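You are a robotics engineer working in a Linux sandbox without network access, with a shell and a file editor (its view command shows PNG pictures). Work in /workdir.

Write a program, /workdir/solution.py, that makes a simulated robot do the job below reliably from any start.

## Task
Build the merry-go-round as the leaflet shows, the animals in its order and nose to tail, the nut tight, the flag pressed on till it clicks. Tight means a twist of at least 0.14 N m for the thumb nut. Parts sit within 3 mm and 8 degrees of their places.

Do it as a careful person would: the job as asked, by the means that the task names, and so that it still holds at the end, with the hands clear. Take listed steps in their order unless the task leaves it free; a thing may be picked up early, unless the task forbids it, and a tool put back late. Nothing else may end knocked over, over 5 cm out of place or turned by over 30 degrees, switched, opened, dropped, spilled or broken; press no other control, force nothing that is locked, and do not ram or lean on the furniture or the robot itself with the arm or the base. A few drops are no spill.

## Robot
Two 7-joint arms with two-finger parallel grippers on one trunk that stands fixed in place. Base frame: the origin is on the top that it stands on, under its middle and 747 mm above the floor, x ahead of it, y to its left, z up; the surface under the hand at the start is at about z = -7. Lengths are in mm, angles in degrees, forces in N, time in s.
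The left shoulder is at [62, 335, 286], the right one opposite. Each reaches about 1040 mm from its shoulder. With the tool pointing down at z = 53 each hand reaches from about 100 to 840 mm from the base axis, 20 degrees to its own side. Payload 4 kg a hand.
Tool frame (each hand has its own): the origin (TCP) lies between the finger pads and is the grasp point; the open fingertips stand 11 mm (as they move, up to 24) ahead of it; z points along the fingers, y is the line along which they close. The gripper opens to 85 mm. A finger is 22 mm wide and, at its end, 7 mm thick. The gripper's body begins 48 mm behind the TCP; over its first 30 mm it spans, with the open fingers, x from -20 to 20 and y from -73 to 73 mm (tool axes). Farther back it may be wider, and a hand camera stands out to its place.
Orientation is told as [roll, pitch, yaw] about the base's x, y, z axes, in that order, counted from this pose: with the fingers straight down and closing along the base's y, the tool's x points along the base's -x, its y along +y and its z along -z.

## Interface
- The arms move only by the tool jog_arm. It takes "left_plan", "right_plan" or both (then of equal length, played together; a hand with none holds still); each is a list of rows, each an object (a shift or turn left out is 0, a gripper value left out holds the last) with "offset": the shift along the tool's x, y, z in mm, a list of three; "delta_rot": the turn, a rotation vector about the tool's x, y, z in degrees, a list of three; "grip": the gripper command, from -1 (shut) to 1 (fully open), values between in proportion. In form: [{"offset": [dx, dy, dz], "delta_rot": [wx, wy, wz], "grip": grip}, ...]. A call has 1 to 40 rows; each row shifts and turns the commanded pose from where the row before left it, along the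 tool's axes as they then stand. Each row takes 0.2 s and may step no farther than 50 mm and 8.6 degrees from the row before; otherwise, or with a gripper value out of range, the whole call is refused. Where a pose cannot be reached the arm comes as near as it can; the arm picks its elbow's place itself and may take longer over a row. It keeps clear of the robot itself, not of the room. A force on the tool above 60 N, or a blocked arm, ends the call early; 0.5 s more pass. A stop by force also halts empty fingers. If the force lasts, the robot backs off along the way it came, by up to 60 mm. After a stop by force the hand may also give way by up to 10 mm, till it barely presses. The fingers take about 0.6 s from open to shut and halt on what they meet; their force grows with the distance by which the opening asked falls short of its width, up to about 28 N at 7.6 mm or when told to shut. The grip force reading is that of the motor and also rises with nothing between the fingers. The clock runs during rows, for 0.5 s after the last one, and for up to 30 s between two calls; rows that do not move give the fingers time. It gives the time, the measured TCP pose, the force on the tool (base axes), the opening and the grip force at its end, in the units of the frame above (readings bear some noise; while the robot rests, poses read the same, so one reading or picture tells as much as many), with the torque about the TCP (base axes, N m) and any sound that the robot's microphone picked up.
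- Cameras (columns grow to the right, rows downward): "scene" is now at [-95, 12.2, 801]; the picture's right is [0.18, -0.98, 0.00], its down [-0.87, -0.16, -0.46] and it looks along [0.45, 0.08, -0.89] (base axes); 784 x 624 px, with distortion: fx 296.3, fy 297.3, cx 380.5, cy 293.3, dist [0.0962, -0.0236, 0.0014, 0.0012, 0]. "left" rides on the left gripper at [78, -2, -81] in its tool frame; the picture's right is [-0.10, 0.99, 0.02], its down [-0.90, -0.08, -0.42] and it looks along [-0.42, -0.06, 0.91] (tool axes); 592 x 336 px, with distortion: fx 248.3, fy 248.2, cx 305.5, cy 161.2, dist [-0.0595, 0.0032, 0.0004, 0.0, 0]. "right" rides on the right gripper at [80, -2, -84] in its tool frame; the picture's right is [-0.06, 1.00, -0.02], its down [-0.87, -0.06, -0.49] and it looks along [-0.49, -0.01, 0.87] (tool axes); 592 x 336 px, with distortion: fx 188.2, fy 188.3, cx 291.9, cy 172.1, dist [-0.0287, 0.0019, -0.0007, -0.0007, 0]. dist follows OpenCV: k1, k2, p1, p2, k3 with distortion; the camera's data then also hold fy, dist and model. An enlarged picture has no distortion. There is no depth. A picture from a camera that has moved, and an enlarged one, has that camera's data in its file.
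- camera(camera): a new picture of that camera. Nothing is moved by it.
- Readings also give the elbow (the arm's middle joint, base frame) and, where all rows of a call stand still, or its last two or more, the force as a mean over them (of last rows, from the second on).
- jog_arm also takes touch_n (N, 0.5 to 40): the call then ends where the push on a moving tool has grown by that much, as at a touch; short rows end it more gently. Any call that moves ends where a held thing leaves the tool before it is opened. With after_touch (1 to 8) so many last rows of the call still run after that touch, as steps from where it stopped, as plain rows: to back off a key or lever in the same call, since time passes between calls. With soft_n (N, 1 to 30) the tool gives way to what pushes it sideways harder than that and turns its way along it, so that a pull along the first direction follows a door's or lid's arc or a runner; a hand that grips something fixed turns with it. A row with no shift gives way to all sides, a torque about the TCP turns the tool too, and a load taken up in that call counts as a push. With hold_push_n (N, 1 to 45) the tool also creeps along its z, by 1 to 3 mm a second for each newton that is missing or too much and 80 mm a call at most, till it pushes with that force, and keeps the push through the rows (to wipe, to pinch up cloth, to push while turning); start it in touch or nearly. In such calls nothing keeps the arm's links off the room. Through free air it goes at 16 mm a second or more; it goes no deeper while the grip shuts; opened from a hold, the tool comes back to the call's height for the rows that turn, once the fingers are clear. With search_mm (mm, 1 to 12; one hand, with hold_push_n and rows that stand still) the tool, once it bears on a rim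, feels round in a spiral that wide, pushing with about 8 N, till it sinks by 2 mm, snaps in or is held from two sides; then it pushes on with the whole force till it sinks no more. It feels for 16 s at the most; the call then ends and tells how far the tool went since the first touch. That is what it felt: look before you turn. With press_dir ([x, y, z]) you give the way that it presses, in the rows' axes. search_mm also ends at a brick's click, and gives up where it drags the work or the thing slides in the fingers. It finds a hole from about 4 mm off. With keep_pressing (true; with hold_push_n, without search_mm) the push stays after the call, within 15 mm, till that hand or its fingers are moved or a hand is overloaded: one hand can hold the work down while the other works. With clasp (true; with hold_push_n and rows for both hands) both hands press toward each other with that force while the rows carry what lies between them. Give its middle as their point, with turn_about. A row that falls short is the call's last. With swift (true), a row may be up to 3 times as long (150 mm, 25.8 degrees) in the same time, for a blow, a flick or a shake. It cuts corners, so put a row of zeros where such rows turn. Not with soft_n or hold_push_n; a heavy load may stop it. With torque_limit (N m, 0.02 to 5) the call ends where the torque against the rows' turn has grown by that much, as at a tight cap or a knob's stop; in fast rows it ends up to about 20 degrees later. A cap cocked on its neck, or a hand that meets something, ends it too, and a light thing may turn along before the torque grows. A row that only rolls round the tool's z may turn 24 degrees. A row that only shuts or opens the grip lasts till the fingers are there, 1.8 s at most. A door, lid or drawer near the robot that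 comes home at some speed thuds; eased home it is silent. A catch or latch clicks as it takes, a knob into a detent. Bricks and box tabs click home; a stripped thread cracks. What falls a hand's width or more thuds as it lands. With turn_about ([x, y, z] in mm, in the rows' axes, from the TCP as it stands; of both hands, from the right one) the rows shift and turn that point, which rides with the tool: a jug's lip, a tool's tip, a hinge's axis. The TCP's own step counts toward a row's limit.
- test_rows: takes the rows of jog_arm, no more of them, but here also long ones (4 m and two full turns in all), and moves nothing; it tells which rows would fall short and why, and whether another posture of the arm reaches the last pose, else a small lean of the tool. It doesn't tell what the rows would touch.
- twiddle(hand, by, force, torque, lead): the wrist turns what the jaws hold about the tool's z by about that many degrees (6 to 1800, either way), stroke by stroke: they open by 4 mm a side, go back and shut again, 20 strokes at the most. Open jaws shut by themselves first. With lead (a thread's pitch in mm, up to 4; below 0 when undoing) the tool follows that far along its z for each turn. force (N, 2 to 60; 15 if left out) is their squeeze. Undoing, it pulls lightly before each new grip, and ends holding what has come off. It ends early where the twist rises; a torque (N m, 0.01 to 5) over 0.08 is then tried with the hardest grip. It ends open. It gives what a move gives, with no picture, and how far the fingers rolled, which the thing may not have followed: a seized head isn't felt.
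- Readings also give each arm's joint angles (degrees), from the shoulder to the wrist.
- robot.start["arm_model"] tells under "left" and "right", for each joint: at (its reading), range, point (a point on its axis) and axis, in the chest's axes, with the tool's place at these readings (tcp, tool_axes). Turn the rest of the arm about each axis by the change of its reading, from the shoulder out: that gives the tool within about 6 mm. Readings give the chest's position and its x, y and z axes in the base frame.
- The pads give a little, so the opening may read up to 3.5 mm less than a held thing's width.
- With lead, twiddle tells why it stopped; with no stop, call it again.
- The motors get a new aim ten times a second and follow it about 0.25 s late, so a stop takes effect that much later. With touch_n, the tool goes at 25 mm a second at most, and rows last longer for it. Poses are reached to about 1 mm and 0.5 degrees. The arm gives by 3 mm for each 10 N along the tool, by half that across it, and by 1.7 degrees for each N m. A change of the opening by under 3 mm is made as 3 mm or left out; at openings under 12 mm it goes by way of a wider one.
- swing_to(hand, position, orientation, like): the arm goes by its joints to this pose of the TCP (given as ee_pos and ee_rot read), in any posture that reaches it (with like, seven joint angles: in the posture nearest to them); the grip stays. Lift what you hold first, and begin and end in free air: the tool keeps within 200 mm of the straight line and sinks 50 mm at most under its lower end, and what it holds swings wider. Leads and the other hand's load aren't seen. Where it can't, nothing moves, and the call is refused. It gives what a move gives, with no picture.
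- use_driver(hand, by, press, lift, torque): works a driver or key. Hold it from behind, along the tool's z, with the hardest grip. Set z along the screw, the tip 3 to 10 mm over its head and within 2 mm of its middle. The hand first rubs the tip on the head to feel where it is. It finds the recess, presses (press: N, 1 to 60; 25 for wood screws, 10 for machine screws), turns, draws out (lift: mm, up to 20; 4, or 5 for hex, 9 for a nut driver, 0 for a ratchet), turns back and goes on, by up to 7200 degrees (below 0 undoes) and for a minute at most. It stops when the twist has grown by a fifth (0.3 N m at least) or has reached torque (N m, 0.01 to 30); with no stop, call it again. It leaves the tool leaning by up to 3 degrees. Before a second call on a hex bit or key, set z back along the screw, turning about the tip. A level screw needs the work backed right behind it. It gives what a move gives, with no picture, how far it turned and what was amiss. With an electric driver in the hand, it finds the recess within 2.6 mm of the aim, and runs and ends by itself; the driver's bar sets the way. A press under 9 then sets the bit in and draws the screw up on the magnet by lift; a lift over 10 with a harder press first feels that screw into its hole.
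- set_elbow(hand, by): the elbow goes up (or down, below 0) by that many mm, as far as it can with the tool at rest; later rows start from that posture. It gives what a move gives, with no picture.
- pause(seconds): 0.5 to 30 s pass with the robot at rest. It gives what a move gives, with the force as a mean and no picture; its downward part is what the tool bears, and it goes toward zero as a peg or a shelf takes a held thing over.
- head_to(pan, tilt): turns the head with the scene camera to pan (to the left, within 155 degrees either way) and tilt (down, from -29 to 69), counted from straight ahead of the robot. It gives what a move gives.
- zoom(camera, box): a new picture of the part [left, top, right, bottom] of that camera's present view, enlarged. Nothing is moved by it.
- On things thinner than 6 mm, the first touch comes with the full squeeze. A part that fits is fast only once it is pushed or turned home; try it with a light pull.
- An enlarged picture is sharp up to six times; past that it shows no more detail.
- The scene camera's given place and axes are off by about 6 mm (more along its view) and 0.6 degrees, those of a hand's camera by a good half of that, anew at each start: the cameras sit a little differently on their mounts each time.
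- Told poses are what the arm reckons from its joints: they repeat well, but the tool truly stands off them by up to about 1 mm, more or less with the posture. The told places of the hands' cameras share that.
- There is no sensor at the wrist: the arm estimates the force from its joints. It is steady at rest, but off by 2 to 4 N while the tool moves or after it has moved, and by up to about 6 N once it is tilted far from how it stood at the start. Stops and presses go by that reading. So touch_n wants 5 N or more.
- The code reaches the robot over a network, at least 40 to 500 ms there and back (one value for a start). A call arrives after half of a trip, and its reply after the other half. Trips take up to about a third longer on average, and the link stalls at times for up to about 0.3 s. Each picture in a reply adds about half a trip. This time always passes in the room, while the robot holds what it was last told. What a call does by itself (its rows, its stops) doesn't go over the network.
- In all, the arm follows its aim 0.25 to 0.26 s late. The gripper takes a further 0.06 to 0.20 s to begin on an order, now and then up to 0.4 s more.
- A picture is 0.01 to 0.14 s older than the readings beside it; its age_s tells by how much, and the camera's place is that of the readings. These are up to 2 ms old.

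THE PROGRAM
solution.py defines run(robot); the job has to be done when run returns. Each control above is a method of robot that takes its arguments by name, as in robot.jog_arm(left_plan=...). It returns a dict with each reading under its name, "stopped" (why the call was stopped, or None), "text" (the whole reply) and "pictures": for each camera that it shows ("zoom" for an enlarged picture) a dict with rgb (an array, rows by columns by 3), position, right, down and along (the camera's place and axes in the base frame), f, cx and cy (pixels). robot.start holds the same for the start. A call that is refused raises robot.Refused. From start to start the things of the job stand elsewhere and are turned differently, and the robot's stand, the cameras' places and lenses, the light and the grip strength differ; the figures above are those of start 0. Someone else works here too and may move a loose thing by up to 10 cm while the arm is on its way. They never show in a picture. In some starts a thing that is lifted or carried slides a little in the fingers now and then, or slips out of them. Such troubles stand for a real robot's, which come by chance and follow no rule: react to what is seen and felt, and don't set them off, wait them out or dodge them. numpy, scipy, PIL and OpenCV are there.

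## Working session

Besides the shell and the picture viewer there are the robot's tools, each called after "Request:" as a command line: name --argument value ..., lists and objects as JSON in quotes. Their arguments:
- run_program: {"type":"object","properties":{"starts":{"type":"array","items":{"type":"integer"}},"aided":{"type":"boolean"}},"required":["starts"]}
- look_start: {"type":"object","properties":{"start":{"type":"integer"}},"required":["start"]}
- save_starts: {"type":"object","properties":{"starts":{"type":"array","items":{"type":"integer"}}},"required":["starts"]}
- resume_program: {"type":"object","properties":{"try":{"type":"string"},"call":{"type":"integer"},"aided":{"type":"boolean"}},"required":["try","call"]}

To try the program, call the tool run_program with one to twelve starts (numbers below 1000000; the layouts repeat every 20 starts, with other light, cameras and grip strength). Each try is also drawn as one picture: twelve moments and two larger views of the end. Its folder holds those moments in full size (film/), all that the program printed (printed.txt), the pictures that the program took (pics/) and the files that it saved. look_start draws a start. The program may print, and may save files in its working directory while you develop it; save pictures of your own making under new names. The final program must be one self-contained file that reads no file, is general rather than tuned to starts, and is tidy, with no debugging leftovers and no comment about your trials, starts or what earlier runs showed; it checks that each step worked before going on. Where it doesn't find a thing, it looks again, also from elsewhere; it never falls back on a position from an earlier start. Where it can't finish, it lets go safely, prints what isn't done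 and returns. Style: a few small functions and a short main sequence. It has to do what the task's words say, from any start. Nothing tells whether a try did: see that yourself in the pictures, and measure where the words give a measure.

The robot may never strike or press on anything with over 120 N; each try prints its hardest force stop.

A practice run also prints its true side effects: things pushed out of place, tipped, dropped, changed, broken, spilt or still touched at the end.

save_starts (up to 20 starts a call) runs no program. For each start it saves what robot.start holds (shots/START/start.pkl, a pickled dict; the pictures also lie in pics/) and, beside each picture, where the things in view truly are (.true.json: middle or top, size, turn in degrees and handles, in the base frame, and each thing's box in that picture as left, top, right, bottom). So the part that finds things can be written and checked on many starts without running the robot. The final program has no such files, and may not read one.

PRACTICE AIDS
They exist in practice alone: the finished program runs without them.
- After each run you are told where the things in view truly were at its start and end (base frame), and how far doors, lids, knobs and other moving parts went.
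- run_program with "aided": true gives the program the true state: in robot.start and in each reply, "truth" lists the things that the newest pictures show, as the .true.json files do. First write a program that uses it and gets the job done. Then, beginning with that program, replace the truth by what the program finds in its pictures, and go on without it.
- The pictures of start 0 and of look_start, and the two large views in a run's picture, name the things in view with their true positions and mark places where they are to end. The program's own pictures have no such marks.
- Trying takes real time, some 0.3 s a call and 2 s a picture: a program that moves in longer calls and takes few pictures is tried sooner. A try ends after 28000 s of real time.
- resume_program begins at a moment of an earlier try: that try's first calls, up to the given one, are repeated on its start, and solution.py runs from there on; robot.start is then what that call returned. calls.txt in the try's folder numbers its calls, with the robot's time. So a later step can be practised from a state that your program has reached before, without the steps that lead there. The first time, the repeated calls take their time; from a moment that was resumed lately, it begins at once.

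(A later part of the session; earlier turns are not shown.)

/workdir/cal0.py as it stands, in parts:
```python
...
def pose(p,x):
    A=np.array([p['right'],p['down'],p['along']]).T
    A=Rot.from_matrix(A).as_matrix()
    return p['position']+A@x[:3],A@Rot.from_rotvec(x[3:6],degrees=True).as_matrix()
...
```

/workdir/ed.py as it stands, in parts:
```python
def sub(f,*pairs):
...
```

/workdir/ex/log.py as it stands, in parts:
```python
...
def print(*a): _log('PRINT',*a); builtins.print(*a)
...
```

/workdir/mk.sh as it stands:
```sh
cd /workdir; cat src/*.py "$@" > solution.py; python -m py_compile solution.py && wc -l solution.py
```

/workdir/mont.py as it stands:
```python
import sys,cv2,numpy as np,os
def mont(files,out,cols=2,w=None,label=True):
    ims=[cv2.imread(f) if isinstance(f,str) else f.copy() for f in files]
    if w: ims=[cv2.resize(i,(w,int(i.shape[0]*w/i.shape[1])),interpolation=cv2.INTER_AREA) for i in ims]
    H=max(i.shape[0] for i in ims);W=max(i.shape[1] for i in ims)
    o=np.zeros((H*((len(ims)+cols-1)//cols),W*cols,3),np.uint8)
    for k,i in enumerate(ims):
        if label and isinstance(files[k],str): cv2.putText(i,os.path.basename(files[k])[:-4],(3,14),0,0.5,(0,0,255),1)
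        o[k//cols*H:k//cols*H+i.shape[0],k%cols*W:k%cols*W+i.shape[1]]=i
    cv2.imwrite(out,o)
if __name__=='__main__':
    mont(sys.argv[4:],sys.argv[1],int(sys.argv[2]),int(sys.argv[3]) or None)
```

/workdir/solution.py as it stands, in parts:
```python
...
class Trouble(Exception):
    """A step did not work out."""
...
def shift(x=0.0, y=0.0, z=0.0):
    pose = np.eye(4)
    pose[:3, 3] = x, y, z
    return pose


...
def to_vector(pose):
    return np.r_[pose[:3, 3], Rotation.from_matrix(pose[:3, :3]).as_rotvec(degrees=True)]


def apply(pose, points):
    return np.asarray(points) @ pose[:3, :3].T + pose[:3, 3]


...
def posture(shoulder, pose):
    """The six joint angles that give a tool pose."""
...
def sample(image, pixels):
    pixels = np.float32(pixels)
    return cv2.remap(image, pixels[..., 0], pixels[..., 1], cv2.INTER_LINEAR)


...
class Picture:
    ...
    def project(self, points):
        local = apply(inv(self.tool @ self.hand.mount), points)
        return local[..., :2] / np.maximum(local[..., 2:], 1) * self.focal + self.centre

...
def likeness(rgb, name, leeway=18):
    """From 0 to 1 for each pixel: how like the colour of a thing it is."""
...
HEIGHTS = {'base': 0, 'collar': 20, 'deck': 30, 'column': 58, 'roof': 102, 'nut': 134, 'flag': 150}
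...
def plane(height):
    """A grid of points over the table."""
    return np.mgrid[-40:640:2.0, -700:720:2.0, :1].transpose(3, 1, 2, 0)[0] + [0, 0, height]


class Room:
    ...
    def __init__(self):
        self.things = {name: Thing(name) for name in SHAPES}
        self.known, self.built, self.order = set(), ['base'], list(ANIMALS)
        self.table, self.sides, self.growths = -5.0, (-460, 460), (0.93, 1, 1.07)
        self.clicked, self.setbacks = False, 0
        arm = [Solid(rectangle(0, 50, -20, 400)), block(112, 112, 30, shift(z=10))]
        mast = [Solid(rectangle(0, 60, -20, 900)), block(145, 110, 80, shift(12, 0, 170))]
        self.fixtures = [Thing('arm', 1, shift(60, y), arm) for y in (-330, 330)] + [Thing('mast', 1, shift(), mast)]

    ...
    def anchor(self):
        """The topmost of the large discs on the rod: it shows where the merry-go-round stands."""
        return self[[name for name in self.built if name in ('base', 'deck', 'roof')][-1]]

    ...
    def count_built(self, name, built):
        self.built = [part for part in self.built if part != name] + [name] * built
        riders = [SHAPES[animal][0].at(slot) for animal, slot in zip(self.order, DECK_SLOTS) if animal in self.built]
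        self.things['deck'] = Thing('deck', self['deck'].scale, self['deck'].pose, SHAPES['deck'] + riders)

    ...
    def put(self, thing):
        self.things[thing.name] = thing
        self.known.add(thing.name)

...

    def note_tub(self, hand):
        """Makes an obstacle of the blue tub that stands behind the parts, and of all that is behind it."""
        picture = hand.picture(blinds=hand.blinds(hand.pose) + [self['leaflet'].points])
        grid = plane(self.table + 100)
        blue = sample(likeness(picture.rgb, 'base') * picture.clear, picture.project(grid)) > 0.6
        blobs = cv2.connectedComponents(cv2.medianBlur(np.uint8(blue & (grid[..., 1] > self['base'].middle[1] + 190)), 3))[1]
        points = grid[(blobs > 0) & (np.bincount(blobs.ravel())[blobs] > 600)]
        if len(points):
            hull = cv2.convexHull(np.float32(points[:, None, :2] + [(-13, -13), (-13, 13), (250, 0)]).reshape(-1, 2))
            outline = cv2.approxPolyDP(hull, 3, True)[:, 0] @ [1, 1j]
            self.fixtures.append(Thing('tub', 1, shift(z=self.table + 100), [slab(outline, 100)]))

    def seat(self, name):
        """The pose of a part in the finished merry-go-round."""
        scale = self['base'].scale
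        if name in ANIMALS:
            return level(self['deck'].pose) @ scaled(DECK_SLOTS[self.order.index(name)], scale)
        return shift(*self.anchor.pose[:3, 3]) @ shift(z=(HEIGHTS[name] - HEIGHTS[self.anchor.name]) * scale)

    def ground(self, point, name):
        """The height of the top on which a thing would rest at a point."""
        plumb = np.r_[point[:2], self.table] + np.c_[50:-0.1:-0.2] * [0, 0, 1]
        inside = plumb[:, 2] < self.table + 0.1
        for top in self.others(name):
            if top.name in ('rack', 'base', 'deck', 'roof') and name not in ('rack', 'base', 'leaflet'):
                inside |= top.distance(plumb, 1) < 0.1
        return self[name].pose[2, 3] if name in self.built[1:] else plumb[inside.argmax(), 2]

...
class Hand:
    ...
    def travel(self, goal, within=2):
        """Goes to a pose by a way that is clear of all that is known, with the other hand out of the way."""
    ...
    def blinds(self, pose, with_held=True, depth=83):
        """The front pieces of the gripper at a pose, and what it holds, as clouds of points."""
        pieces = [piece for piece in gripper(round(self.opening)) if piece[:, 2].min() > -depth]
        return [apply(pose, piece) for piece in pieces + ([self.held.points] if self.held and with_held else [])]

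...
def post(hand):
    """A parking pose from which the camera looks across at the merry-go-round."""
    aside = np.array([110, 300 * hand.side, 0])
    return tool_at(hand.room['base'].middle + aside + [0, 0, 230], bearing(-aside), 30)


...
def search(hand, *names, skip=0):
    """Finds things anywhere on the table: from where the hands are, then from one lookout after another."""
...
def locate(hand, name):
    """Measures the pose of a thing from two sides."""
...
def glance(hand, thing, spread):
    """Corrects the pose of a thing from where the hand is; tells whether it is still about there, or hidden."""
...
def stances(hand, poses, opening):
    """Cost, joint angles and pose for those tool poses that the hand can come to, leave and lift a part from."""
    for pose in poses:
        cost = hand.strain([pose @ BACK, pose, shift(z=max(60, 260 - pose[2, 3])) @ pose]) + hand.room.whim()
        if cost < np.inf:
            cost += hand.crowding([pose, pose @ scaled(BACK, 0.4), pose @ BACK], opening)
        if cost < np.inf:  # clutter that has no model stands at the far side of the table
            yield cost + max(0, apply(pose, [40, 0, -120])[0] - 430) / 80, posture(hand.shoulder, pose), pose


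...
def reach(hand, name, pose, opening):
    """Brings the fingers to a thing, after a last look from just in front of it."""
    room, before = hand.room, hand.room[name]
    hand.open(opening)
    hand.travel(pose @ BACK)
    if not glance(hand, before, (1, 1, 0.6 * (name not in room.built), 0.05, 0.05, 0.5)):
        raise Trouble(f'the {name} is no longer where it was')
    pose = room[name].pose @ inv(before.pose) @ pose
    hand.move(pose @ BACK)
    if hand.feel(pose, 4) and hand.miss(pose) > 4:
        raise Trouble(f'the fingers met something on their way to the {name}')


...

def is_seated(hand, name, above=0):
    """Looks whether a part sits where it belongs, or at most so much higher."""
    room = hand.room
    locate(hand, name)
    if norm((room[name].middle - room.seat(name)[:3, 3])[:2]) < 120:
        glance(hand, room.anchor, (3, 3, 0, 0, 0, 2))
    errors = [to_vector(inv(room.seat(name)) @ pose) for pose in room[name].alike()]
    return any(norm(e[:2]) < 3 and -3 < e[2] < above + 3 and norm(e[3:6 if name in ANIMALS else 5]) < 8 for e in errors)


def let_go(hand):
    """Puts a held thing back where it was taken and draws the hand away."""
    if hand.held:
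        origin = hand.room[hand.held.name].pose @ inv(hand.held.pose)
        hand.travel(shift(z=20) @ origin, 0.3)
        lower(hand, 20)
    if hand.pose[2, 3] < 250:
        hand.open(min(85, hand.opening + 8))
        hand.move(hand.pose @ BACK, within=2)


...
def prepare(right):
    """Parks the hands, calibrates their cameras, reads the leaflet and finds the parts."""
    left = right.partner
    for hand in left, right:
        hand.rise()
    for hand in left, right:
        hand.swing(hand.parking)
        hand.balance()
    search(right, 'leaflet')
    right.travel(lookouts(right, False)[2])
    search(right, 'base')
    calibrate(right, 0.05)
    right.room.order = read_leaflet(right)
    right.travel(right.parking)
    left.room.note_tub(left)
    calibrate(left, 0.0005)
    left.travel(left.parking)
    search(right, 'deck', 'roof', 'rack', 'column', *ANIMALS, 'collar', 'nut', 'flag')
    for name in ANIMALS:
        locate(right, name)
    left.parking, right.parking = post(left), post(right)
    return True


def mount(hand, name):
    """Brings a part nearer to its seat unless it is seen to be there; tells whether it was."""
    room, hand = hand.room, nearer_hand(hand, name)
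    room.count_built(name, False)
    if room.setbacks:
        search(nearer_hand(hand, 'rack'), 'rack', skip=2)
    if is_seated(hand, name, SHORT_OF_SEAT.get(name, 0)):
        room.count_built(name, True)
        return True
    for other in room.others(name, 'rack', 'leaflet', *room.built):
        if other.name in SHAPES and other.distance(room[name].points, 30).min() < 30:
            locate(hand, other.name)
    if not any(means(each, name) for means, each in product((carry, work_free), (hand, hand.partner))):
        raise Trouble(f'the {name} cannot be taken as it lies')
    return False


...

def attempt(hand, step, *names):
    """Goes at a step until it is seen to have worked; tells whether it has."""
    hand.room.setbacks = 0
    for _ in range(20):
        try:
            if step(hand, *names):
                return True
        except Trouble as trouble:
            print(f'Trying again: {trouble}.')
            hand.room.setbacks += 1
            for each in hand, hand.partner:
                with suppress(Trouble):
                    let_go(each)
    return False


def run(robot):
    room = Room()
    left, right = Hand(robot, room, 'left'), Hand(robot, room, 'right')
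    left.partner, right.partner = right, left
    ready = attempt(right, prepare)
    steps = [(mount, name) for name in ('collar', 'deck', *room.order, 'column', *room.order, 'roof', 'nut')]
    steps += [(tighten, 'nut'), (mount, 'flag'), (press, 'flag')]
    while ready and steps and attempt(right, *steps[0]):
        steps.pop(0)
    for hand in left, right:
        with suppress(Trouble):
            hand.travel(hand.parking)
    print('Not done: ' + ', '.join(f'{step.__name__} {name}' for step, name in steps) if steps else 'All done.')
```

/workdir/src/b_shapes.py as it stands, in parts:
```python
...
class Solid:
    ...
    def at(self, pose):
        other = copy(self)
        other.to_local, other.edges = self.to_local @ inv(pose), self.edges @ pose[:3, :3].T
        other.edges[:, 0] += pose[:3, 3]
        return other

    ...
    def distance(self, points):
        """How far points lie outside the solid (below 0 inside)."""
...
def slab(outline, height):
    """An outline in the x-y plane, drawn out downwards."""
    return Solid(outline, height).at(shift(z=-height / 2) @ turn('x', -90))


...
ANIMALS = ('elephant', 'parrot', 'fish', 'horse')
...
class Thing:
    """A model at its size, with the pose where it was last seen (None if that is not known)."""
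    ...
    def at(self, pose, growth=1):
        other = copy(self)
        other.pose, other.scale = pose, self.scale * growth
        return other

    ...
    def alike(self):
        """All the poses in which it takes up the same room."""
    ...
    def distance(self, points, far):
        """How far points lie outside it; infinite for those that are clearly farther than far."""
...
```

View /workdir/v/b.png

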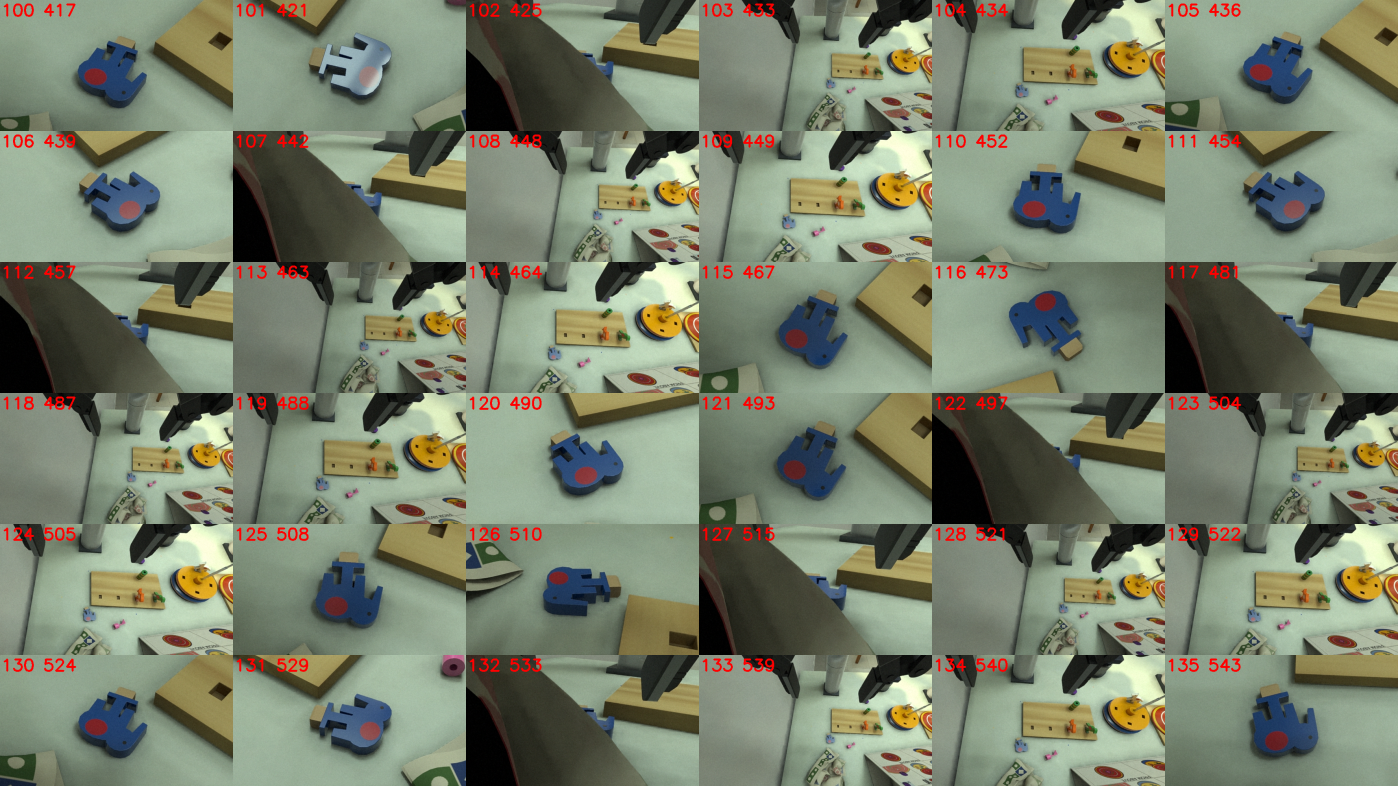

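```bash
cd /workdir && cat runs/049_start74/pics/442_zoom.json; echo; cat src/c_vision.py | sed -n 1,175p; grep -n "PATCHES" -A6 src/b_shapes.py | head -20; cat t12.py | head -30
```

```text
{"position": [537.8, -279.3, 50.9], "right": [0.3924, -0.9179, -0.0591], "down": [-0.342, -0.2052, 0.917], "along": [-0.8538, -0.3396, -0.3945], "f": 608.5, "cx": 337.3, "cy": 116.8, "age_s": 0.041}

# ---------------------------------------------------------------- seeing

def sample(image, pixels):
    pixels = np.float32(pixels)
    return cv2.remap(image, pixels[..., 0], pixels[..., 1], cv2.INTER_LINEAR)


def evened(normals):
    """Edge normals weighted so that rare directions count as much as common ones."""
    return normals @ np.linalg.cholesky(inv(normals.T @ normals + np.eye(2) / 2))


class Picture:
    """An enlarged, undistorted picture from a hand's camera; blinds are clouds of points that block its view."""

    def __init__(self, hand, data, tool, blinds):
        self.hand, self.tool = hand, tool
        self.focal, self.centre = data['f'], np.array([data['cx'], data['cy']])
        self.rgb = np.float32(data['rgb'] / hand.grey)
        self.fields = {}
        self.clear = np.ones(self.rgb.shape[:2], np.float32)
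        for blind in blinds:
            cv2.fillConvexPoly(self.clear, cv2.convexHull(np.int32(self.project(blind))), 0)

    @property
    def eye(self):
        return (self.tool @ self.hand.mount)[:3, 3]

    def project(self, points):
        local = apply(inv(self.tool @ self.hand.mount), points)
        return local[..., :2] / np.maximum(local[..., 2:], 1) * self.focal + self.centre

    def sharpness(self, thing):
        """Pixels for each mm at a thing."""
        return self.focal / norm(thing.middle - self.eye)

    def edge_strength(self, pixels, normals, blur, saturate):
        """How well the picture shows edges with these normals at these pixels."""
        blur = max(1, round(blur))
        if blur not in self.fields:
            smooth = cv2.GaussianBlur(3 * self.rgb - 2 * self.rgb.mean(2, keepdims=True), (0, 0), blur)
            slope = (np.gradient(smooth, axis=1) + 1j * np.gradient(smooth, axis=0)) * blur
            field = (slope ** 2).sum(2) * self.clear
            self.fields[blur] = np.float32(np.dstack([field.real, field.imag]))
        field = sample(self.fields[blur], pixels) @ [1, 1j]
        along = (field * (normals @ [1, -1j]) ** 2).real
        return along / (abs(field) + 0.025 ** 2) if saturate else along / np.sqrt(abs(field) + 1e-9)

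    def outline(self, thing, others=(), most=2000):
        """The edge points of a thing that this picture should show, their pixels and normals."""
        points, ways = thing.visible_edges(self.eye, others, most)
        pixels = self.project(apply(thing.pose, points * thing.scale))
        ahead = self.project(apply(thing.pose, (points + 0.1 * ways) * thing.scale)) - pixels
        shown = sample(self.clear, pixels[None])[0] > 0.9 if len(pixels) else []
        return points[shown], pixels[shown], unit(ahead[shown, ::-1] * [1, -1])

    def share(self, thing, others=()):
        """How much of a thing's outline is neither hidden nor outside the picture."""
        return len(self.outline(thing, others)[0]) / max(1, len(thing.visible_edges(self.eye)[0]))

    def match(self, thing, reach, others=()):
        """Pairs the edge points of a thing with the best edges within reach (mm) of them."""
        points, pixels, normals = self.outline(thing, others)
        if len(points) < 10:
            return []
        reach = max(2.5, reach * self.sharpness(thing))
        steps = np.linspace(-reach, reach, 21)
        strength = self.edge_strength(pixels + normals * steps[:, None, None], normals, reach / 6, False)
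        before, here, after = strength[:-2], strength[1:-1], strength[2:]
        peaks = here * (here > before) * (here >= after)
        best = (peaks * np.exp(-(steps[1:-1, None] / reach) ** 2)).argmax(0), np.arange(len(points))
        offset = steps[best[0] + 1] + reach / 20 * ((after - before) / (2 * here - before - after + 1e-9))[best]
        found = peaks[best] > 0.012
        return [(self, points[found], (pixels + normals * offset[:, None])[found], normals[found] * 5 / reach)]

    def score(self, thing, others=()):
        """From 0 to 1: how much of a thing's outline shows where it is thought to be, in all directions."""
        points, pixels, normals = self.outline(thing, others)
        if len(points) < max(30, len(thing.visible_edges(self.eye)[0]) / 4):
            return 0
        steps = np.linspace(-1, 1, 3)[:, None, None] * max(1, 0.2 * self.sharpness(thing))
        strength = self.edge_strength(pixels + normals * steps, normals, 1, True).max(0)
        return np.linalg.eigvalsh(evened(normals).T * strength @ evened(normals)) @ [0.75, 0.25]

    def tint(self, thing):
        """The share of a thing's place in the picture that has its colour."""
        mask = np.zeros(self.clear.shape, np.uint8)
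        cv2.fillConvexPoly(mask, cv2.convexHull(np.int32(self.outline(thing)[1])), 1)
        return likeness(self.rgb, thing.name)[mask > 0].mean()

    def slide(self, thing, reach, step):
        """Slides a thing over the table to where its outline suits best; gives that score and thing."""
        points, _, normals = self.outline(thing, most=200)
        if len(points) < 30:
            return 0, thing
        moves = np.mgrid[-reach:reach + 0.1:step, -reach:reach + 0.1:step, :1].reshape(3, -1).T
        pixels = self.project(apply(thing.pose, points * thing.scale) + moves[:, None])
        strength = self.edge_strength(pixels, normals, 0.4 * step * self.sharpness(thing), True)
        scores = strength @ (evened(normals) ** 2).mean(1)
        return scores.max(), thing.at(shift(*moves[scores.argmax()]) @ thing.pose)


def likeness(rgb, name, leeway=18):
    """From 0 to 1 for each pixel: how like the colour of a thing it is."""
    hue, saturation, value = np.moveaxis(cv2.cvtColor(rgb, cv2.COLOR_RGB2HSV), 2, 0)
    if PATCHES[name][0] is None:
        return np.clip(rgb.min(2) - 0.4, 0, 1)
    pale = {'rack': 0.05, 'collar': 0.35, 'deck': 0.35, 'fish': 0.4}.get(name, 0.15)
    off = abs((hue - PATCHES[name][0] + 180) % 360 - 180) / (leeway if 10 < PATCHES[name][0] < 60 else 32)
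    return np.clip(2 - 2 * off, 0, 1) * np.clip((saturation - pale) / 0.25, 0, 1) * (value > 0.15)


def solve(change, spread, matches):
    """The thing change(values) that lies best on matched edges; spread is how large the values may be."""
    def misfit(values):
        thing, errors = change(values * spread), []
        for picture, points, pixels, normals in matches:
            errors.extend(((picture.project(apply(thing.pose, points * thing.scale)) - pixels) * normals).sum(1))
        return np.r_[np.sign(errors) * np.sqrt(np.log1p(np.square(errors))) / 2, values]
    return change(least_squares(misfit, np.zeros(len(spread)), max_nfev=2 * len(spread)).x * spread)


def fit(thing, pictures, spread, reach, others=(), axes=np.eye(4)):
    """Moves a thing onto its edges, by about spread along and round some axes; gives its score and the thing."""
    pivot = shift(*(thing.middle - axes[:3, 3])) @ axes
    rest = inv(pivot) @ thing.pose
    for within in np.geomspace(reach, 0.6, 5):
        matches = [match for picture in pictures for match in picture.match(thing, within, others)]
        thing = solve(lambda six: thing.at(pivot @ from_vector(six) @ rest), spread, matches)
    return np.mean([picture.score(thing, others) for picture in pictures]), thing


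def nudge(thing, picture, reach, others=()):
    """Like fit, but only shifts the thing, and only across the line of sight."""
    sight = unit(thing.middle - picture.eye)
    axes = turn('ZY', [bearing(sight), np.degrees(np.arccos(sight[2]))])
    return fit(thing, [picture], (2, 2, 0, 0, 0, 0), reach, others, axes)


SEEN, SURE = 0.62, 0.8  # the scores from which a thing counts as seen, and as seen beyond doubt


def tumbles(picture, thing, reach):
    """The likeliest poses of a thing that may lie any way up."""
    ways = [turn('ZXY', [yaw, roll, pitch]) for roll, step in zip(range(-90, 91, 30), (360, 60, 36, 30, 36, 60, 360))
            for yaw, pitch in product(range(0, 360, 20), range(0, 360, step))]
    tweaks = [turn('xyz', angles) for angles in product((-10, 0, 10), repeat=3)]
    step = max(3, thing.size.max() / 25)
    rough = sorted((picture.slide(thing.turned(way), reach, step) for way in ways), key=itemgetter(0))
    return [max((picture.slide(guess.turned(tweak), step, step / 2) for tweak in tweaks), key=itemgetter(0))[1]
            for _, guess in rough[-20:]]


def best_fits(picture, guesses, reach, others):
    step = max(1.7, guesses[0].size.max() / 45)
    rough = sorted((picture.slide(guess, reach, step) for guess in guesses), key=itemgetter(0))
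    spread = (5, 5, 0, 0, 0, 5) if guesses[0].name == 'rack' else (5, 5, 5, 3, 3, 5)
    return [fit(thing, [picture], spread, 1.5 * step, others) for score, thing in rough[-6:] if score > 0.25]


def recognise(picture, guesses, reach, others):
    """Scores and things, best first, for those guesses at a thing that the picture bears out; it may also have tumbled."""
    found = best_fits(picture, guesses, reach, others)
    if guesses[0].name not in ('base', 'rack', 'leaflet') and all(score < SURE for score, _ in found):
        tumbled = tumbles(picture, guesses[0].centred(np.mean([guess.middle for guess in guesses], 0)), reach + 7)
        found += [(score - (1.1 - picture.share(thing, others)) / 2, thing)
                  for score, thing in best_fits(picture, tumbled, 0, others)]
    return sorted((pair for pair in found if pair[0] > SEEN), key=itemgetter(0), reverse=True)


def crossing(eyes, points):
    """Where the lines of sight from eyes through points come nearest to each other."""
    across = [np.eye(3) - np.outer(way, way) for way in unit(np.subtract(points, eyes))]
    return np.linalg.lstsq(sum(across), sum(a @ point for a, point in zip(across, points)), rcond=None)[0]
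144:PATCHES = {
145-    'base': (223, 70, (0, 0, 18)), 'collar': (46, 12, (0, 0, 7)), 'deck': (46, 65, (0, 0, 10)),
146-    'column': (130, 12, (0, 0, 33)), 'roof': (358, 65, (0, 0, 12)), 'nut': (268, 13, (0, 0, 8)),
147-    'flag': (332, 10, (0, 0, 9)), 'horse': (None, 12, (0, 0, 30)), 'elephant': (226, 13, (0, 0, 30)),
148-    'parrot': (128, 13, (0, 0, 30)), 'fish': (22, 13, (0, 0, 30)), 'rack': (36, 110, (0, 0, 14)),
149-    'leaflet': (355, 35, apply(SHEET, (121, 0, 48))),
150-}
--
184:        return apply(self.pose, np.multiply(PATCHES[self.name][2], self.scale))
185-
186-    @property
187-    def size(self):
188-        return np.ptp(self.box, axis=0) * self.scale
189-
190-    @property
# offline planner test with true poses
from dev import *
from tr import truth
class Rob:
    Refused=KeyError
    def __init__(s,i): s.start=pickle.load(open(f'shots/{i}/start.pkl','rb'))
    def camera(s,camera): return s.start
def world(i):
    T={k.split()[-1]:v for k,v in truth(i).items()}; room=Room(); rob=Rob(i)
    s=T['rack']['size'][0]/280; b=T['base']; room.measure(Thing('base',s,shift(*b['centre'][:2],b['foot_top_z'][0])))
    for n in SHAPES:
        if n in T and n!='base':
            t=T[n]; R=turn('z',t['yaw']+90*(n in('rack','leaflet')))
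            if n=='flag': R=turn('ZYZ',[t['yaw']-91,t['tilt'],76])
            P=shift(*(t['centre']-apply(R,room[n].box.mean(0)*room[n].scale)))@R
            if n=='leaflet': P=shift(*t['centre'])@R@shift(-95,0,-132.5)
            if n in RINGS: P[2,3]=room.ground(P[:3,3],n) if t['foot_top_z'][0]<room.table+3 else room.table+14*s
            if n=='rack': P[2,3]=room.table
            room.note(room[n].at(P))
    x=max(420,max(room["deck"].middle[0],room["roof"].middle[0])+85); room.fixtures.append(Thing('tub',1,shift(x+150,b['centre'][1]+420,room.table),[block(300,340,100,shift(z=100))]))
    L,R=Hand(rob,room,'left'),Hand(rob,room,'right'); L.partner,R.partner=R,L; L.grey=R.grey=128
    for h in L,R: h.pose=h.parking=post(h)
    return room,L,R
def yl(P):
    y=bearing(P[:,1])-90; return int((y+180)%360-180),int(round(np.degrees(np.arctan2(-P[2,0],-P[2,2]))))
if __name__=='__main__':
  for i in map(int,sys.argv[1:]):
    room,L,R=world(i); room.order=['horse','elephant','parrot','fish']; o=[]; t0=time.time()
    def way(h,P):
        h.joints=[0]*6+[posture(h.shoulder,h.pose)[5]*h.side]
```

```bash
cd /workdir && cat > t62.py <<'E'
import glob,cv2
from mont import mont
ims=[]
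for s in range(69,81):
    F=sorted(glob.glob(f'runs/049_start{s}/pics/*zoom*.png'),key=lambda f:int(f.split('/')[-1].split('_')[0])); ims.append(cv2.imread(F[1])[::-1,::-1].copy())
mont(ims,'v/a.png',3,480)
E
python t62.py
```

```text
(no output)
```

View /workdir/v/a.png

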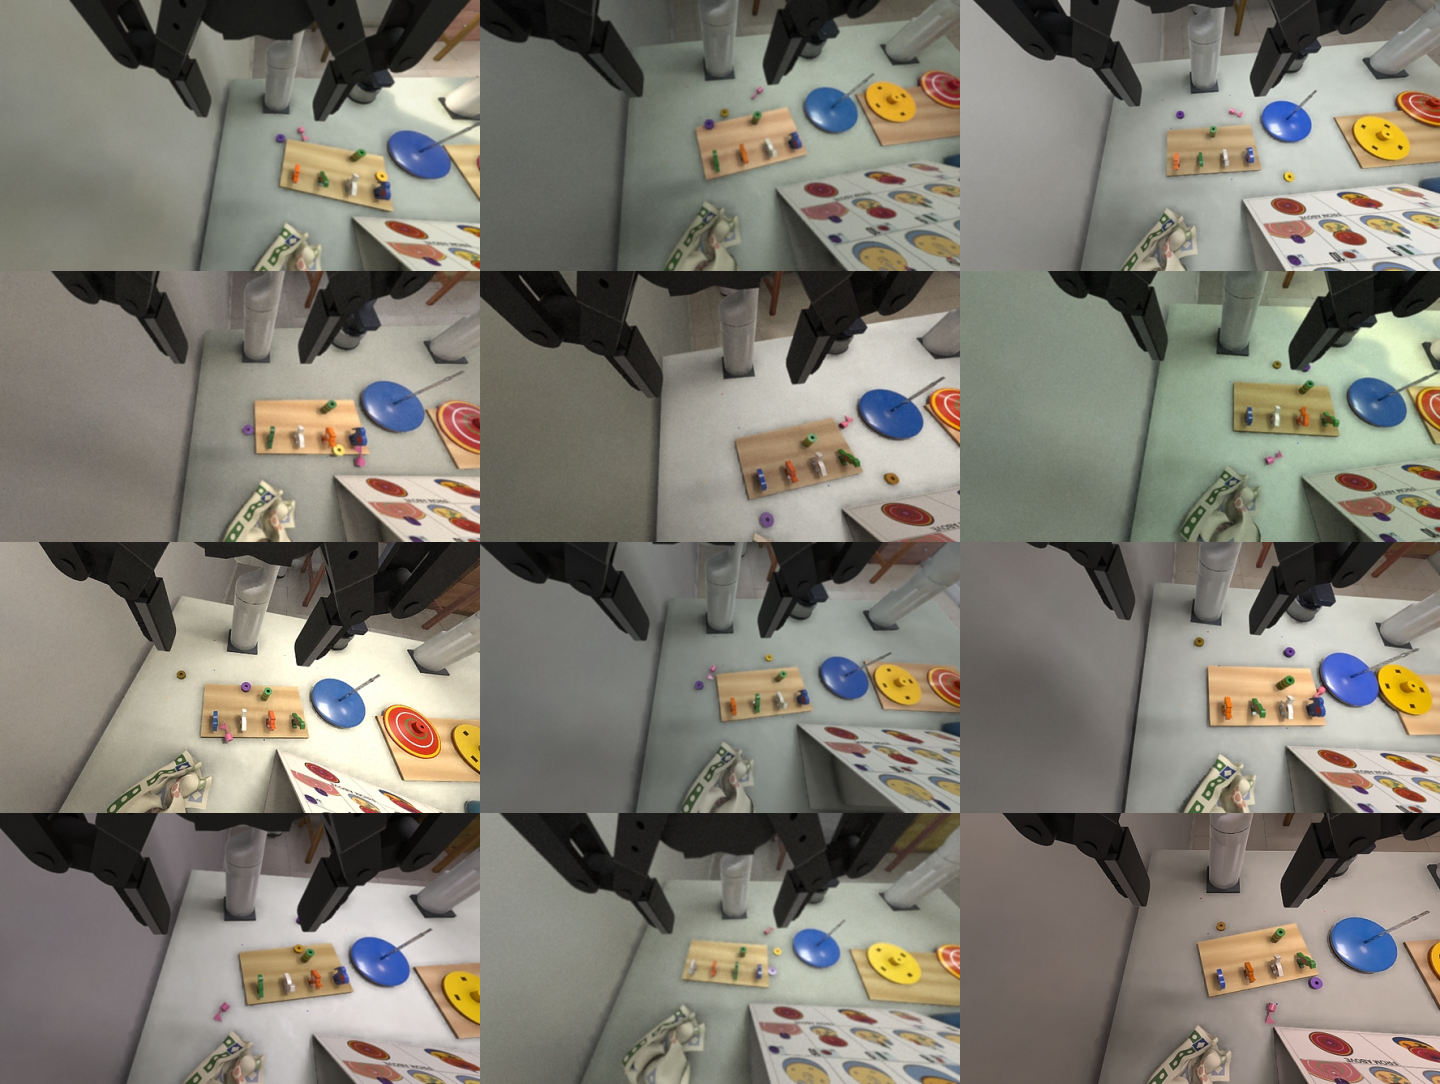

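```bash
cd /workdir && cat ed.py && cat > e6.py <<'E'
from ed import sub
sub('e_room',
"self.clicked, self.setbacks = False, 0", "self.clicked, self.setbacks, self.tried = False, 0, []",
("    def note_tub(self, hand):", "    def seat(self, name):"),
'''    def note_clutter(self, hand, colour, height, least):
        """Makes an obstacle of coloured patches at the far side of the table, and of all that is behind them."""
        picture = hand.picture(blinds=hand.blinds(hand.pose) + [self[name].points for name in self.known])
        grid = plane(self.table + height)
        ahead, left, _ = np.moveaxis(grid - self['base'].middle, 2, 0)
        like = sample(likeness(picture.rgb, colour) * picture.clear, picture.project(grid)) > 0.6
        blobs = cv2.connectedComponents(cv2.medianBlur(np.uint8(like & (ahead > 50) & (left * hand.side > 190)), 3))[1]
        points = grid[(blobs > 0) & (np.bincount(blobs.ravel())[blobs] > least)]
        points = points[np.all([self[name].distance(points, 60) > 50 for name in self.known - {'leaflet'}], axis=0)]
        if len(points):
            points = points[:, None, :2] + [(-13, -13), (-13, 13), (250, 0), (250, -150 * hand.side)]
            outline = cv2.approxPolyDP(cv2.convexHull(np.float32(points).reshape(-1, 2)), 3, True)[:, 0] @ [1, 1j]
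            self.fixtures.append(Thing('clutter', 1, shift(z=self.table + height), [slab(outline, height)]))

''',
'''        """The height of the top on which a thing would rest at a point."""
''','''        """The height of the top on which a thing would rest at a point."""
        if name in self.built:
            return self.table + HEIGHTS[name] * self[name].scale
''',
"and name not in ('rack', 'base', 'leaflet'):\n                inside", "and name not in ('rack', 'leaflet'):\n                inside",
"return self[name].pose[2, 3] if name in self.built[1:] else plumb[inside.argmax(), 2]", "return plumb[inside.argmax(), 2]")
sub('c_vision', "not in ('base', 'rack', 'leaflet') and all(", "not in ('rack', 'leaflet', *picture.hand.room.built) and all(")
sub('h_build',
'''        if cost < np.inf:  # clutter that has no model stands at the far side of the table
            yield cost + max(0, apply(pose, [40, 0, -120])[0] - 430) / 80, posture(hand.shoulder, pose), pose
''','''        if cost < np.inf and sum(norm(to_vector(inv(pose) @ tried)) < 20 for tried in hand.room.tried) < 3:
            cost += max(0, apply(pose, [40, 0, -120])[0] - 430) / 80  # the far side of the table is cluttered
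            yield cost, posture(hand.shoulder, pose), pose
''',
'''    room, before = hand.room, hand.room[name]
''','''    room, before = hand.room, hand.room[name]
    room.tried.append(pose)
''',
("def is_seated(hand, name, above=0):", "def let_go(hand):"),
'''def is_near_seat(room, name):
    return norm((room[name].middle - room.seat(name)[:3, 3])[:2]) < 120


def sits(room, name, above=0):
    """Whether a part was last seen where it belongs, or at most so much higher."""
    errors = [to_vector(inv(room.seat(name)) @ pose) for pose in room[name].alike()]
    return any(norm(e[:2]) < 3 and -3 < e[2] < above + 3 and norm(e[3:6 if name in ANIMALS else 5]) < 8 for e in errors)


def is_seated(hand, name, above=0):
    """Looks whether a part sits where it belongs, or at most so much higher."""
    locate(hand, name)
    if is_near_seat(hand.room, name):
        glance(hand, hand.room.anchor, (3, 3, 0, 0, 0, 2))
    return sits(hand.room, name, above)


''')
sub('m_main',
"    left.room.note_tub(left)\n", "    left.room.note_clutter(left, 'base', 100, 600)  # a tub, as blue as the base\n",
'''    left.parking, right.parking = post(left), post(right)
''','''    right.travel(shift(90) @ right.parking)
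    right.room.note_clutter(right, 'parrot', 60, 12)  # a napkin with a green print
    left.parking, right.parking = post(left), post(right)
''',
'''def mount(hand, name):''','''def take_stock(hand):
    """Finds the merry-go-round anew and, while its deck is open to view, which animals still stand in their slots."""
    def riders(pose):
        room.put(room.anchor.at(pose))
        return [name for name in animals if sits(room, name)]

    room, animals = hand.room, ANIMALS if hand.room.anchor.name == 'deck' else ()
    for each in hand, hand.partner:
        each.travel(each.parking)
    for name in animals:
        room.count_built(name, False)
    search(hand, room.anchor.name, *animals)
    for name in *animals, room.anchor.name:
        locate(hand, name)
    for name in riders(max(room.anchor.alike(), key=lambda pose: len(riders(pose)))):
        room.count_built(name, True)


def mount(hand, name):''',
'''        raise Trouble(f'the {name} cannot be taken as it lies')''','''        room.tried = []
        raise Trouble(f'the {name} cannot be taken as it lies')''',
("def attempt(hand, step, *names):", "        except Trouble as trouble:"),
'''def build(hand, *parts):
    """Works on the last of some parts, but first on any other of them that has come off; tells whether all are on."""
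    room, (*earlier, name) = hand.room, parts
    covered = name in ('deck', 'roof') and is_near_seat(room, name)
    if (room.setbacks > 1 or room.anchor.name not in room.known) and not covered:
        take_stock(hand)
    mounted = all(mount(hand, part) for part in earlier if part not in room.built) and mount(hand, name)
    fasten = {'nut': tighten, 'flag': press}.get(name)
    return mounted and (fasten is None or fasten(hand, name))


def attempt(hand, step, *parts):
    """Goes at a step until it is seen to have worked; tells whether it has."""
    hand.room.setbacks, hand.room.tried = 0, []
    for _ in range(20):
        try:
            if step(hand, *parts):
                return True
''',
("    steps = [(mount, name) for name in (", "    for hand in left, right:\n        with suppress"),
'''    parts, done = ('collar', 'deck', *room.order, 'column', *room.order, 'roof', 'nut', 'flag'), 0
    while ready and done < len(parts) and attempt(right, build, *parts[:done + 1]):
        done += 1
''',
"""print('Not done: ' + ', '.join(f'{step.__name__} {name}' for step, name in steps) if steps else 'All done.')""",
"""print('Not done: ' + ', '.join(dict.fromkeys(parts[done:])) if parts[done:] else 'All done.')""")
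E
python e6.py && bash mk.sh && awk 'length>125' solution.py; cat ex/log.py | cut -c1-220; cat dev.py lg.sh; sed -n 152,237p src/b_shapes.py
```

```text
def sub(f,*pairs):
    p=[x for x in __import__('glob').glob('/workdir/src/*.py')+__import__('glob').glob('/workdir/ex/*.py') if f in x.split('/')[-1]]; assert len(p)==1,p; p=p[0]; s=open(p).read()
    for a,b in zip(pairs[::2],pairs[1::2]):
        if isinstance(a,tuple):
            i=s.index(a[0]); j=s.index(a[1],i) if a[1] else len(s); s=s[:i]+b+s[j:]
        else:
            assert a in s,a; s=s.replace(a,b)
    open(p,'w').write(s)
1582 solution.py

# ======== development logging
import pickle,builtins,sys,time,traceback
np.set_printoptions(precision=1,suppress=True,linewidth=200)
_f=open('log.txt','w',buffering=1); _S={'t':0,'depth':0,'T':{},'n':0}; _P=[]; _J=open('joints.txt','w',buffering=1)
def _log(*a): builtins.print(f"{_S['t']:.0f}"+' '*_S['depth'],*a,file=_f)
def print(*a): _log('PRINT',*a); builtins.print(*a)
def _yl(P): return int((bearing(P[:,1])+90)%360-180),int(round(np.degrees(np.arctan2(-P[2,0],-P[2,2]))))
def _err(t):
    T=_S['T'].get(t.name); s=f"{t.middle} y{bearing(t.pose[:,0]):.0f} t{tilt(t.pose):.1f}"
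    return s+(f" err{t.middle-T['centre']} y{T['yaw']:.0f} t{T['tilt']}" if T else '')
class _Rob:
    def __init__(s,r): s.r=r; s.start=r.start; s.Refused=r.Refused
    def __getattr__(s,n):
        def f(**k):
            _S['n']+=1
            try: r=getattr(s.r,n)(**k)
            except s.Refused as e: _log('REFUSED',n,e); raise
            _S['t']=r.get('time_s',_S['t'])
            if n in('zoom','camera'): _S['T']={**_S['T'],**{t['name'].split()[-1]:t for t in r.get('truth',[])}}; return r
            _S['T']={}
            h=k.get('hand') or ('left' if 'left_plan' in k else 'right')
            builtins.print(_S['n'],int(_S['t']),h[0],n[:3],len(k.get(h+'_plan',[])),np.int32(r[h+'_ee_pos']),np.int32(r[h+'_joint angles']),np.int32(r[h+'_elbow']),file=_J)
            x=[l for l in r['text'].split('\n') if not l.startswith(('left','right','chest','head','time_s','truth'))]
            x=' '.join(x).replace('the force on the tool changed by as much as was asked','TOUCH').replace("; the commanded pose now lies on the row's line, as far along as the tool got",'')
            if r['stopped'] or n!='jog_arm' or len(k)>1 or 'heard' in x or 'reach' in x: _log(f"#{_S['n']}",n,[a for a in k if a not in('hand','left_plan','right_plan')],np.array(r[h+'_ee_pos']),'F',np.array(r[h+'_contac
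            return r
        return f
def _wrap(name,after=None,owner=None):
    f=getattr(owner,name) if owner else globals()[name]
    def g(*a,**k):
        _S['depth']+=1
        try: r=f(*a,**k)
        except Trouble as e: _S['depth']-=1; _log(name,'TROUBLE',e); raise
        _S['depth']-=1
        if after: _log(name,after(r,*a,**k))
        return r
    g.__name__=name
    setattr(owner,name,g) if owner else globals().__setitem__(name,g)
_pic=Hand.picture
def _picture(h,*a,**k):
    p=_pic(h,*a,**k); p.k=len(_P); st=[f.name for f in traceback.extract_stack() if f.name not in('g','_picture','portrait','<genexpr>')]
    if len(_P)%20==19: pickle.dump(_P,open('log.pkl','wb'))
    if len(_P)>340: raise SystemError('too many pictures')
    _P.append(dict(k=p.k,n=_S['n'],t=_S['t'],hand=h.name,tool=h.pose,mount=h.mount,grey=h.grey,opening=h.opening,f=p.focal,c=p.centre,stack=st[-3:],fits=[],table=h.room.table,built=list(h.room.built),
        held=h.held and (h.held.name,h.held.scale,h.held.pose),known=set(h.room.known),things={n:(t.scale,t.pose) for n,t in h.room.things.items()},truth=_S['T'])); return p
Hand.picture=_picture
_fit=fit
def fit(thing,pictures,*a,**k):
    r=_fit(thing,pictures,*a,**k)
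    for p in pictures: _P[p.k]['fits'].append((r[0],r[1].name,r[1].scale,r[1].pose,len(pictures)))
    return r
_best=lambda n=1:f"p{len(_P)-1} {max([f[0] for f in _P[-1]['fits'] if f[4]>=n],default=0):.2f}"
_wrap('spot',lambda r,h,o,n:f"{h.name[0]} {n} {_best()} "+(_err(h.room[n]) if n in h.room.known else 'NO'))
_wrap('look',lambda r,h,n,*e:f"{n} {_yl(h.pose)} {_best()} {_err(h.room[n])}")
_wrap('locate',lambda r,h,n:f"{n} {_best(2)} {_err(h.room[n])}")
_wrap('glance',lambda r,h,t,*s:f"{t.name} {r} {_best()} d{h.room[t.name].middle-t.middle} y{bearing(h.room[t.name].pose[:,0]):.1f}")
_wrap('calibrate',lambda r,h,s:f"{h.name} s={h.room['base'].scale:.3f} table {h.room.table:.1f} {_err(h.room['base'])}")
_wrap('read_leaflet',lambda r,h:r)
_wrap('pick',lambda r,h,n,*a:f"{n} {_yl(h.pose)} w{h.opening} {h.held.middle}")
_wrap('check_hold',lambda r,h:f"p{len(_P)-3} own{_P[-3]['fits'][-1][0]:.2f} both{_P[-3]['fits'][0][0]:.2f}>{max(f[0] for f in _P[-3]['fits'][:9]):.2f}/{_P[-3]['fits'][0][4]}/{len(_P[-3]['fits'])} fix{_P[-2]['fits'][0][0]
_low=lower
def lower(h,z,*a):
    z0=h.pose[2,3]; r=_low(h,z,*a); _log(' lower',h.held.name,r,_yl(h.pose),f'short {h.pose[2,3]-z0+z:.1f}'); return r
_wrap('place',lambda r,h,holder,*a:holder)
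_wrap('is_seated',lambda r,h,n,*a:f"{n} {r} {min((to_vector(inv(h.room.seat(n))@p) for p in h.room[n].alike()),key=norm)}")
_wrap('travel',None,Hand)
_wrap('stroke',lambda r,h,P,n:f'{n} {h.name} {_yl(P[0])} {_yl(P[-1])} {len(P)}')
_wrap('note_tub',lambda r,room,p:[f.box[:,:2].ravel() for f in room.fixtures[3:]]+[_S['T'].get('tub',{}).get(k) for k in('centre','size')],Room)
_wrap('drag',lambda r,h,n,m:f'{n} {r} {_yl(h.pose)}')
_wrap('shove',lambda r,h,n,m:f'{n} {r} {_yl(h.pose)}')
_run=run
def run(robot):
    t0=time.process_time()
    try: _run(_Rob(robot))
    except Exception: _log(traceback.format_exc()); builtins.print('CRASH',traceback.format_exc()[-300:])
    finally: _log('END cpu',int(time.process_time()-t0),'pics',len(_P),'calls',_S['n']); pickle.dump(_P,open('log.pkl','wb'))
import pickle,glob,time,sys
for f in sorted(glob.glob('/workdir/'+__import__('os').environ.get('SRC','src')+'/*.py')): exec(compile(open(f).read(),f,'exec'))
from mont import mont
np.set_printoptions(precision=2,suppress=True,linewidth=200)
class H: pass
def load(run):
    L=pickle.load(open(run+'/log.pkl','rb')); meta=L[0]; hands={}
    for n in ('left','right'):
        h=hands[n]=H(); h.name=n; h.mount=meta['mount'][n]; h.mount[:3,:3]=Rotation.from_matrix(h.mount[:3,:3]).as_matrix(); h.told=h.mount
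        h.grey=np.median([p for p in L[1:] if p['hand']==n and p['tag']=='wide'][-1]['rgb'][:200,150:450].reshape(-1,3),0)
    P=[]
    for p in L[1:]:
        h=hands[p['hand']]; h.pose,h.opening=p['tool'],p['w']; q=Picture(h,p); q.tag=p['tag']; q.raw=p['rgb']; P.append(q)
    return meta['truth'],hands,P
RUNS=sorted(glob.glob('/workdir/runs/01[67]_*'),key=lambda r:int(r.split('start')[1]))
def draw(p,*things,others=(),k=1):
    im=np.uint8(np.clip(p.rgb[...,::-1]*140*(.6+.4*p.clear[...,None])+30*(1-p.clear[...,None]),0,255)); im=cv2.resize(im,None,fx=k,fy=k,interpolation=cv2.INTER_CUBIC)
    for t in things:
        for u in p.outline(t,others)[1]: cv2.circle(im,tuple(np.int32(((u+.5)*k-.5)*8)),8,(255,255,0),-1,cv2.LINE_AA,3)
    return np.ascontiguousarray(im[::-1,::-1])
def profile(pairs_,reach=1.0):
    """per-circle offsets of lathe vertices"""
    acc={}
    for p,t,*o in pairs_:
        _,pts,pix,n=p.match(t,reach,*o); n=unit(n); pr=lambda q:p.project(apply(t.pose,q*t.scale)); u=pr(pts)
        e=((pix-u)*n).sum(1); jr=((pr(pts+unit(pts*[1,1,0]))-u)*n).sum(1); jz=((pr(pts+[0,0,1])-u)*n).sum(1); k=p.sharpness(t)
        for q,a,b,c in zip(pts,jr,jz,e):
            key=complex(round(np.hypot(*q[:2]),2),round(q[2],2))
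            if abs(t.solids[0].outline-key).min()<.02: acc.setdefault(key,[]).append((a/k,b/k,c/k))
    for key,v in sorted(acc.items(),key=lambda kv:(kv[0].imag,kv[0].real)):
        v=np.array(v); x=least_squares(lambda x:np.r_[v[:,:2]@x-v[:,2],x*.3],[0,0],loss='cauchy',f_scale=.2).x
        print(key,len(v),x,'mad',np.median(abs(v[:,:2]@x-v[:,2])).round(2))
cat $(ls -d runs/${1:+$(printf %03d $1)}*${2:+_start$2} | tail -1)/log.txt | sed "s/\([^ ]\)  */\1 /g; s/\[ /[/g; s/ \]/]/g; s/jog_arm //; s/'//g; s/hold_push_n, search_mm, press_dir/search/; s/the [a-z]* tool went since the first touch/went/; s/stopped in row [0-9]* ([a-z]* hand)//; s/; the commanded pose is now the measured one//; s/it sank and bears again, or is held from two sides/SANK/; s/\. / /g; s/\.\]/]/g" | grep -v "${X:-look \|set_elbow\|swing_to\|spot }" | cut -c1-260

class Thing:
    """A model at its size, with the pose where it was last seen (None if that is not known)."""

    def __init__(self, name, scale=1.0, pose=None, solids=None):
        self.name, self.scale, self.pose = name, scale, pose
        self.solids = solids or SHAPES[name]
        self.edges = np.concatenate([solid.edges for solid in self.solids])
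        self.box = np.array([self.edges[:, 0].min(0), self.edges[:, 0].max(0)])
        self.cloud = self.edges[::len(self.edges) // 400 + 1, 0]
        if name in ('base', 'deck'):  # their striped rims show edges that the models do not have
            self.edges = self.edges[self.edges[:, 0, 2] > 9]
        bend = (unit(self.edges[:, 2]) * unit(self.edges[:, 3])).sum(1)
        self.marked = (bend < 0.8) | (bend > 0.9999)

    def at(self, pose, growth=1):
        other = copy(self)
        other.pose, other.scale = pose, self.scale * growth
        return other

    def turned(self, rotation):
        return self.at(shift(*self.middle) @ rotation @ shift(*-self.middle) @ self.pose)

    def centred(self, point):
        return self.at(shift(*(point - self.middle)) @ self.pose)

    @property
    def middle(self):
        return apply(self.pose, self.box.mean(0) * self.scale)

    @property
    def patch(self):
        return apply(self.pose, np.multiply(PATCHES[self.name][2], self.scale))

    @property
    def size(self):
        return np.ptp(self.box, axis=0) * self.scale

    @property
    def points(self):
        return apply(self.pose, self.cloud * self.scale)

    def alike(self):
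        """All the poses in which it takes up the same room."""
        if self.name in (*ANIMALS, 'rack', 'leaflet') or self.solids != SHAPES[self.name]:
            return [self.pose]
        if self.name == 'deck':
            return [self.pose @ turn('z', yaw) for yaw in range(0, 360, 90)]
        ends = [self.pose]
        if self.name in RINGS:
            ends.append(self.pose @ shift(z=self.size[2]) @ turn('x', 180))
        return [shift(*end[:3, 3]) @ turn('ZYZ', [bearing(end[:, 2]), tilt(end), spin])
                for end, spin in product(ends, range(0, 360, 20)) if tilt(end) < 135]

    def attitudes(self):
        """The poses in which it may stand or lie on a level top, at one heading."""
        fallen = [turn('YZ', angles) for angles in FALLEN.get(self.name, ())]
        return [np.eye(4)] + [shift(z=-self.at(way).points[:, 2].min()) @ way for way in fallen]

    def resting_ways(self):
        """Its attitudes at all the headings that look different."""
        yaws = range(*{'deck': (0, 360, 4), 'rack': (-40, 41, 4), 'leaflet': (-32, 33, 4)}.get(self.name, (0, 360, 12)))
        return [turn('z', yaw) @ way for way in self.attitudes()
                for yaw in ([0] if self.name in ('base', 'roof', *RINGS) and tilt(way) < 1 else yaws)]

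    def distance(self, points, far):
        """How far points lie outside it; infinite for those that are clearly farther than far."""
        local = apply(inv(self.pose), points) / self.scale
        near = ((local > self.box[0] - far) & (local < self.box[1] + far)).all(-1)
        gap = np.full(near.shape, np.inf)
        if near.any():
            gap[near] = np.min([solid.distance(local[near]) for solid in self.solids], axis=0) * self.scale
        return gap

    def visible_edges(self, eye, others=(), most=2000):
        """Points and directions of at most so many edges that show from a place, in the model's own frame."""
        sight = unit(apply(inv(self.pose), eye) / self.scale - self.edges[:, 0])
        facing = (self.edges[:, 2:] * sight[:, None]).sum(2)
        shown = np.flatnonzero(np.where(self.marked, facing.max(1) > 0.12, facing.prod(1) < 0))
        shown = shown[np.linspace(0, len(shown) - 1, min(most, len(shown)), dtype=int)]
        edges, sight = self.edges[shown], sight[shown]
        steps = 1 + np.arange(14)[:, None] ** 1.7
        rays = apply(self.pose, (edges[:, :1] + sight[:, None] * steps) * self.scale)
        free = np.all([thing.distance(rays, 0).min(1) > -0.1 for thing in (self, *others)], axis=0)
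        return edges[free, 0], edges[free, 1]
```

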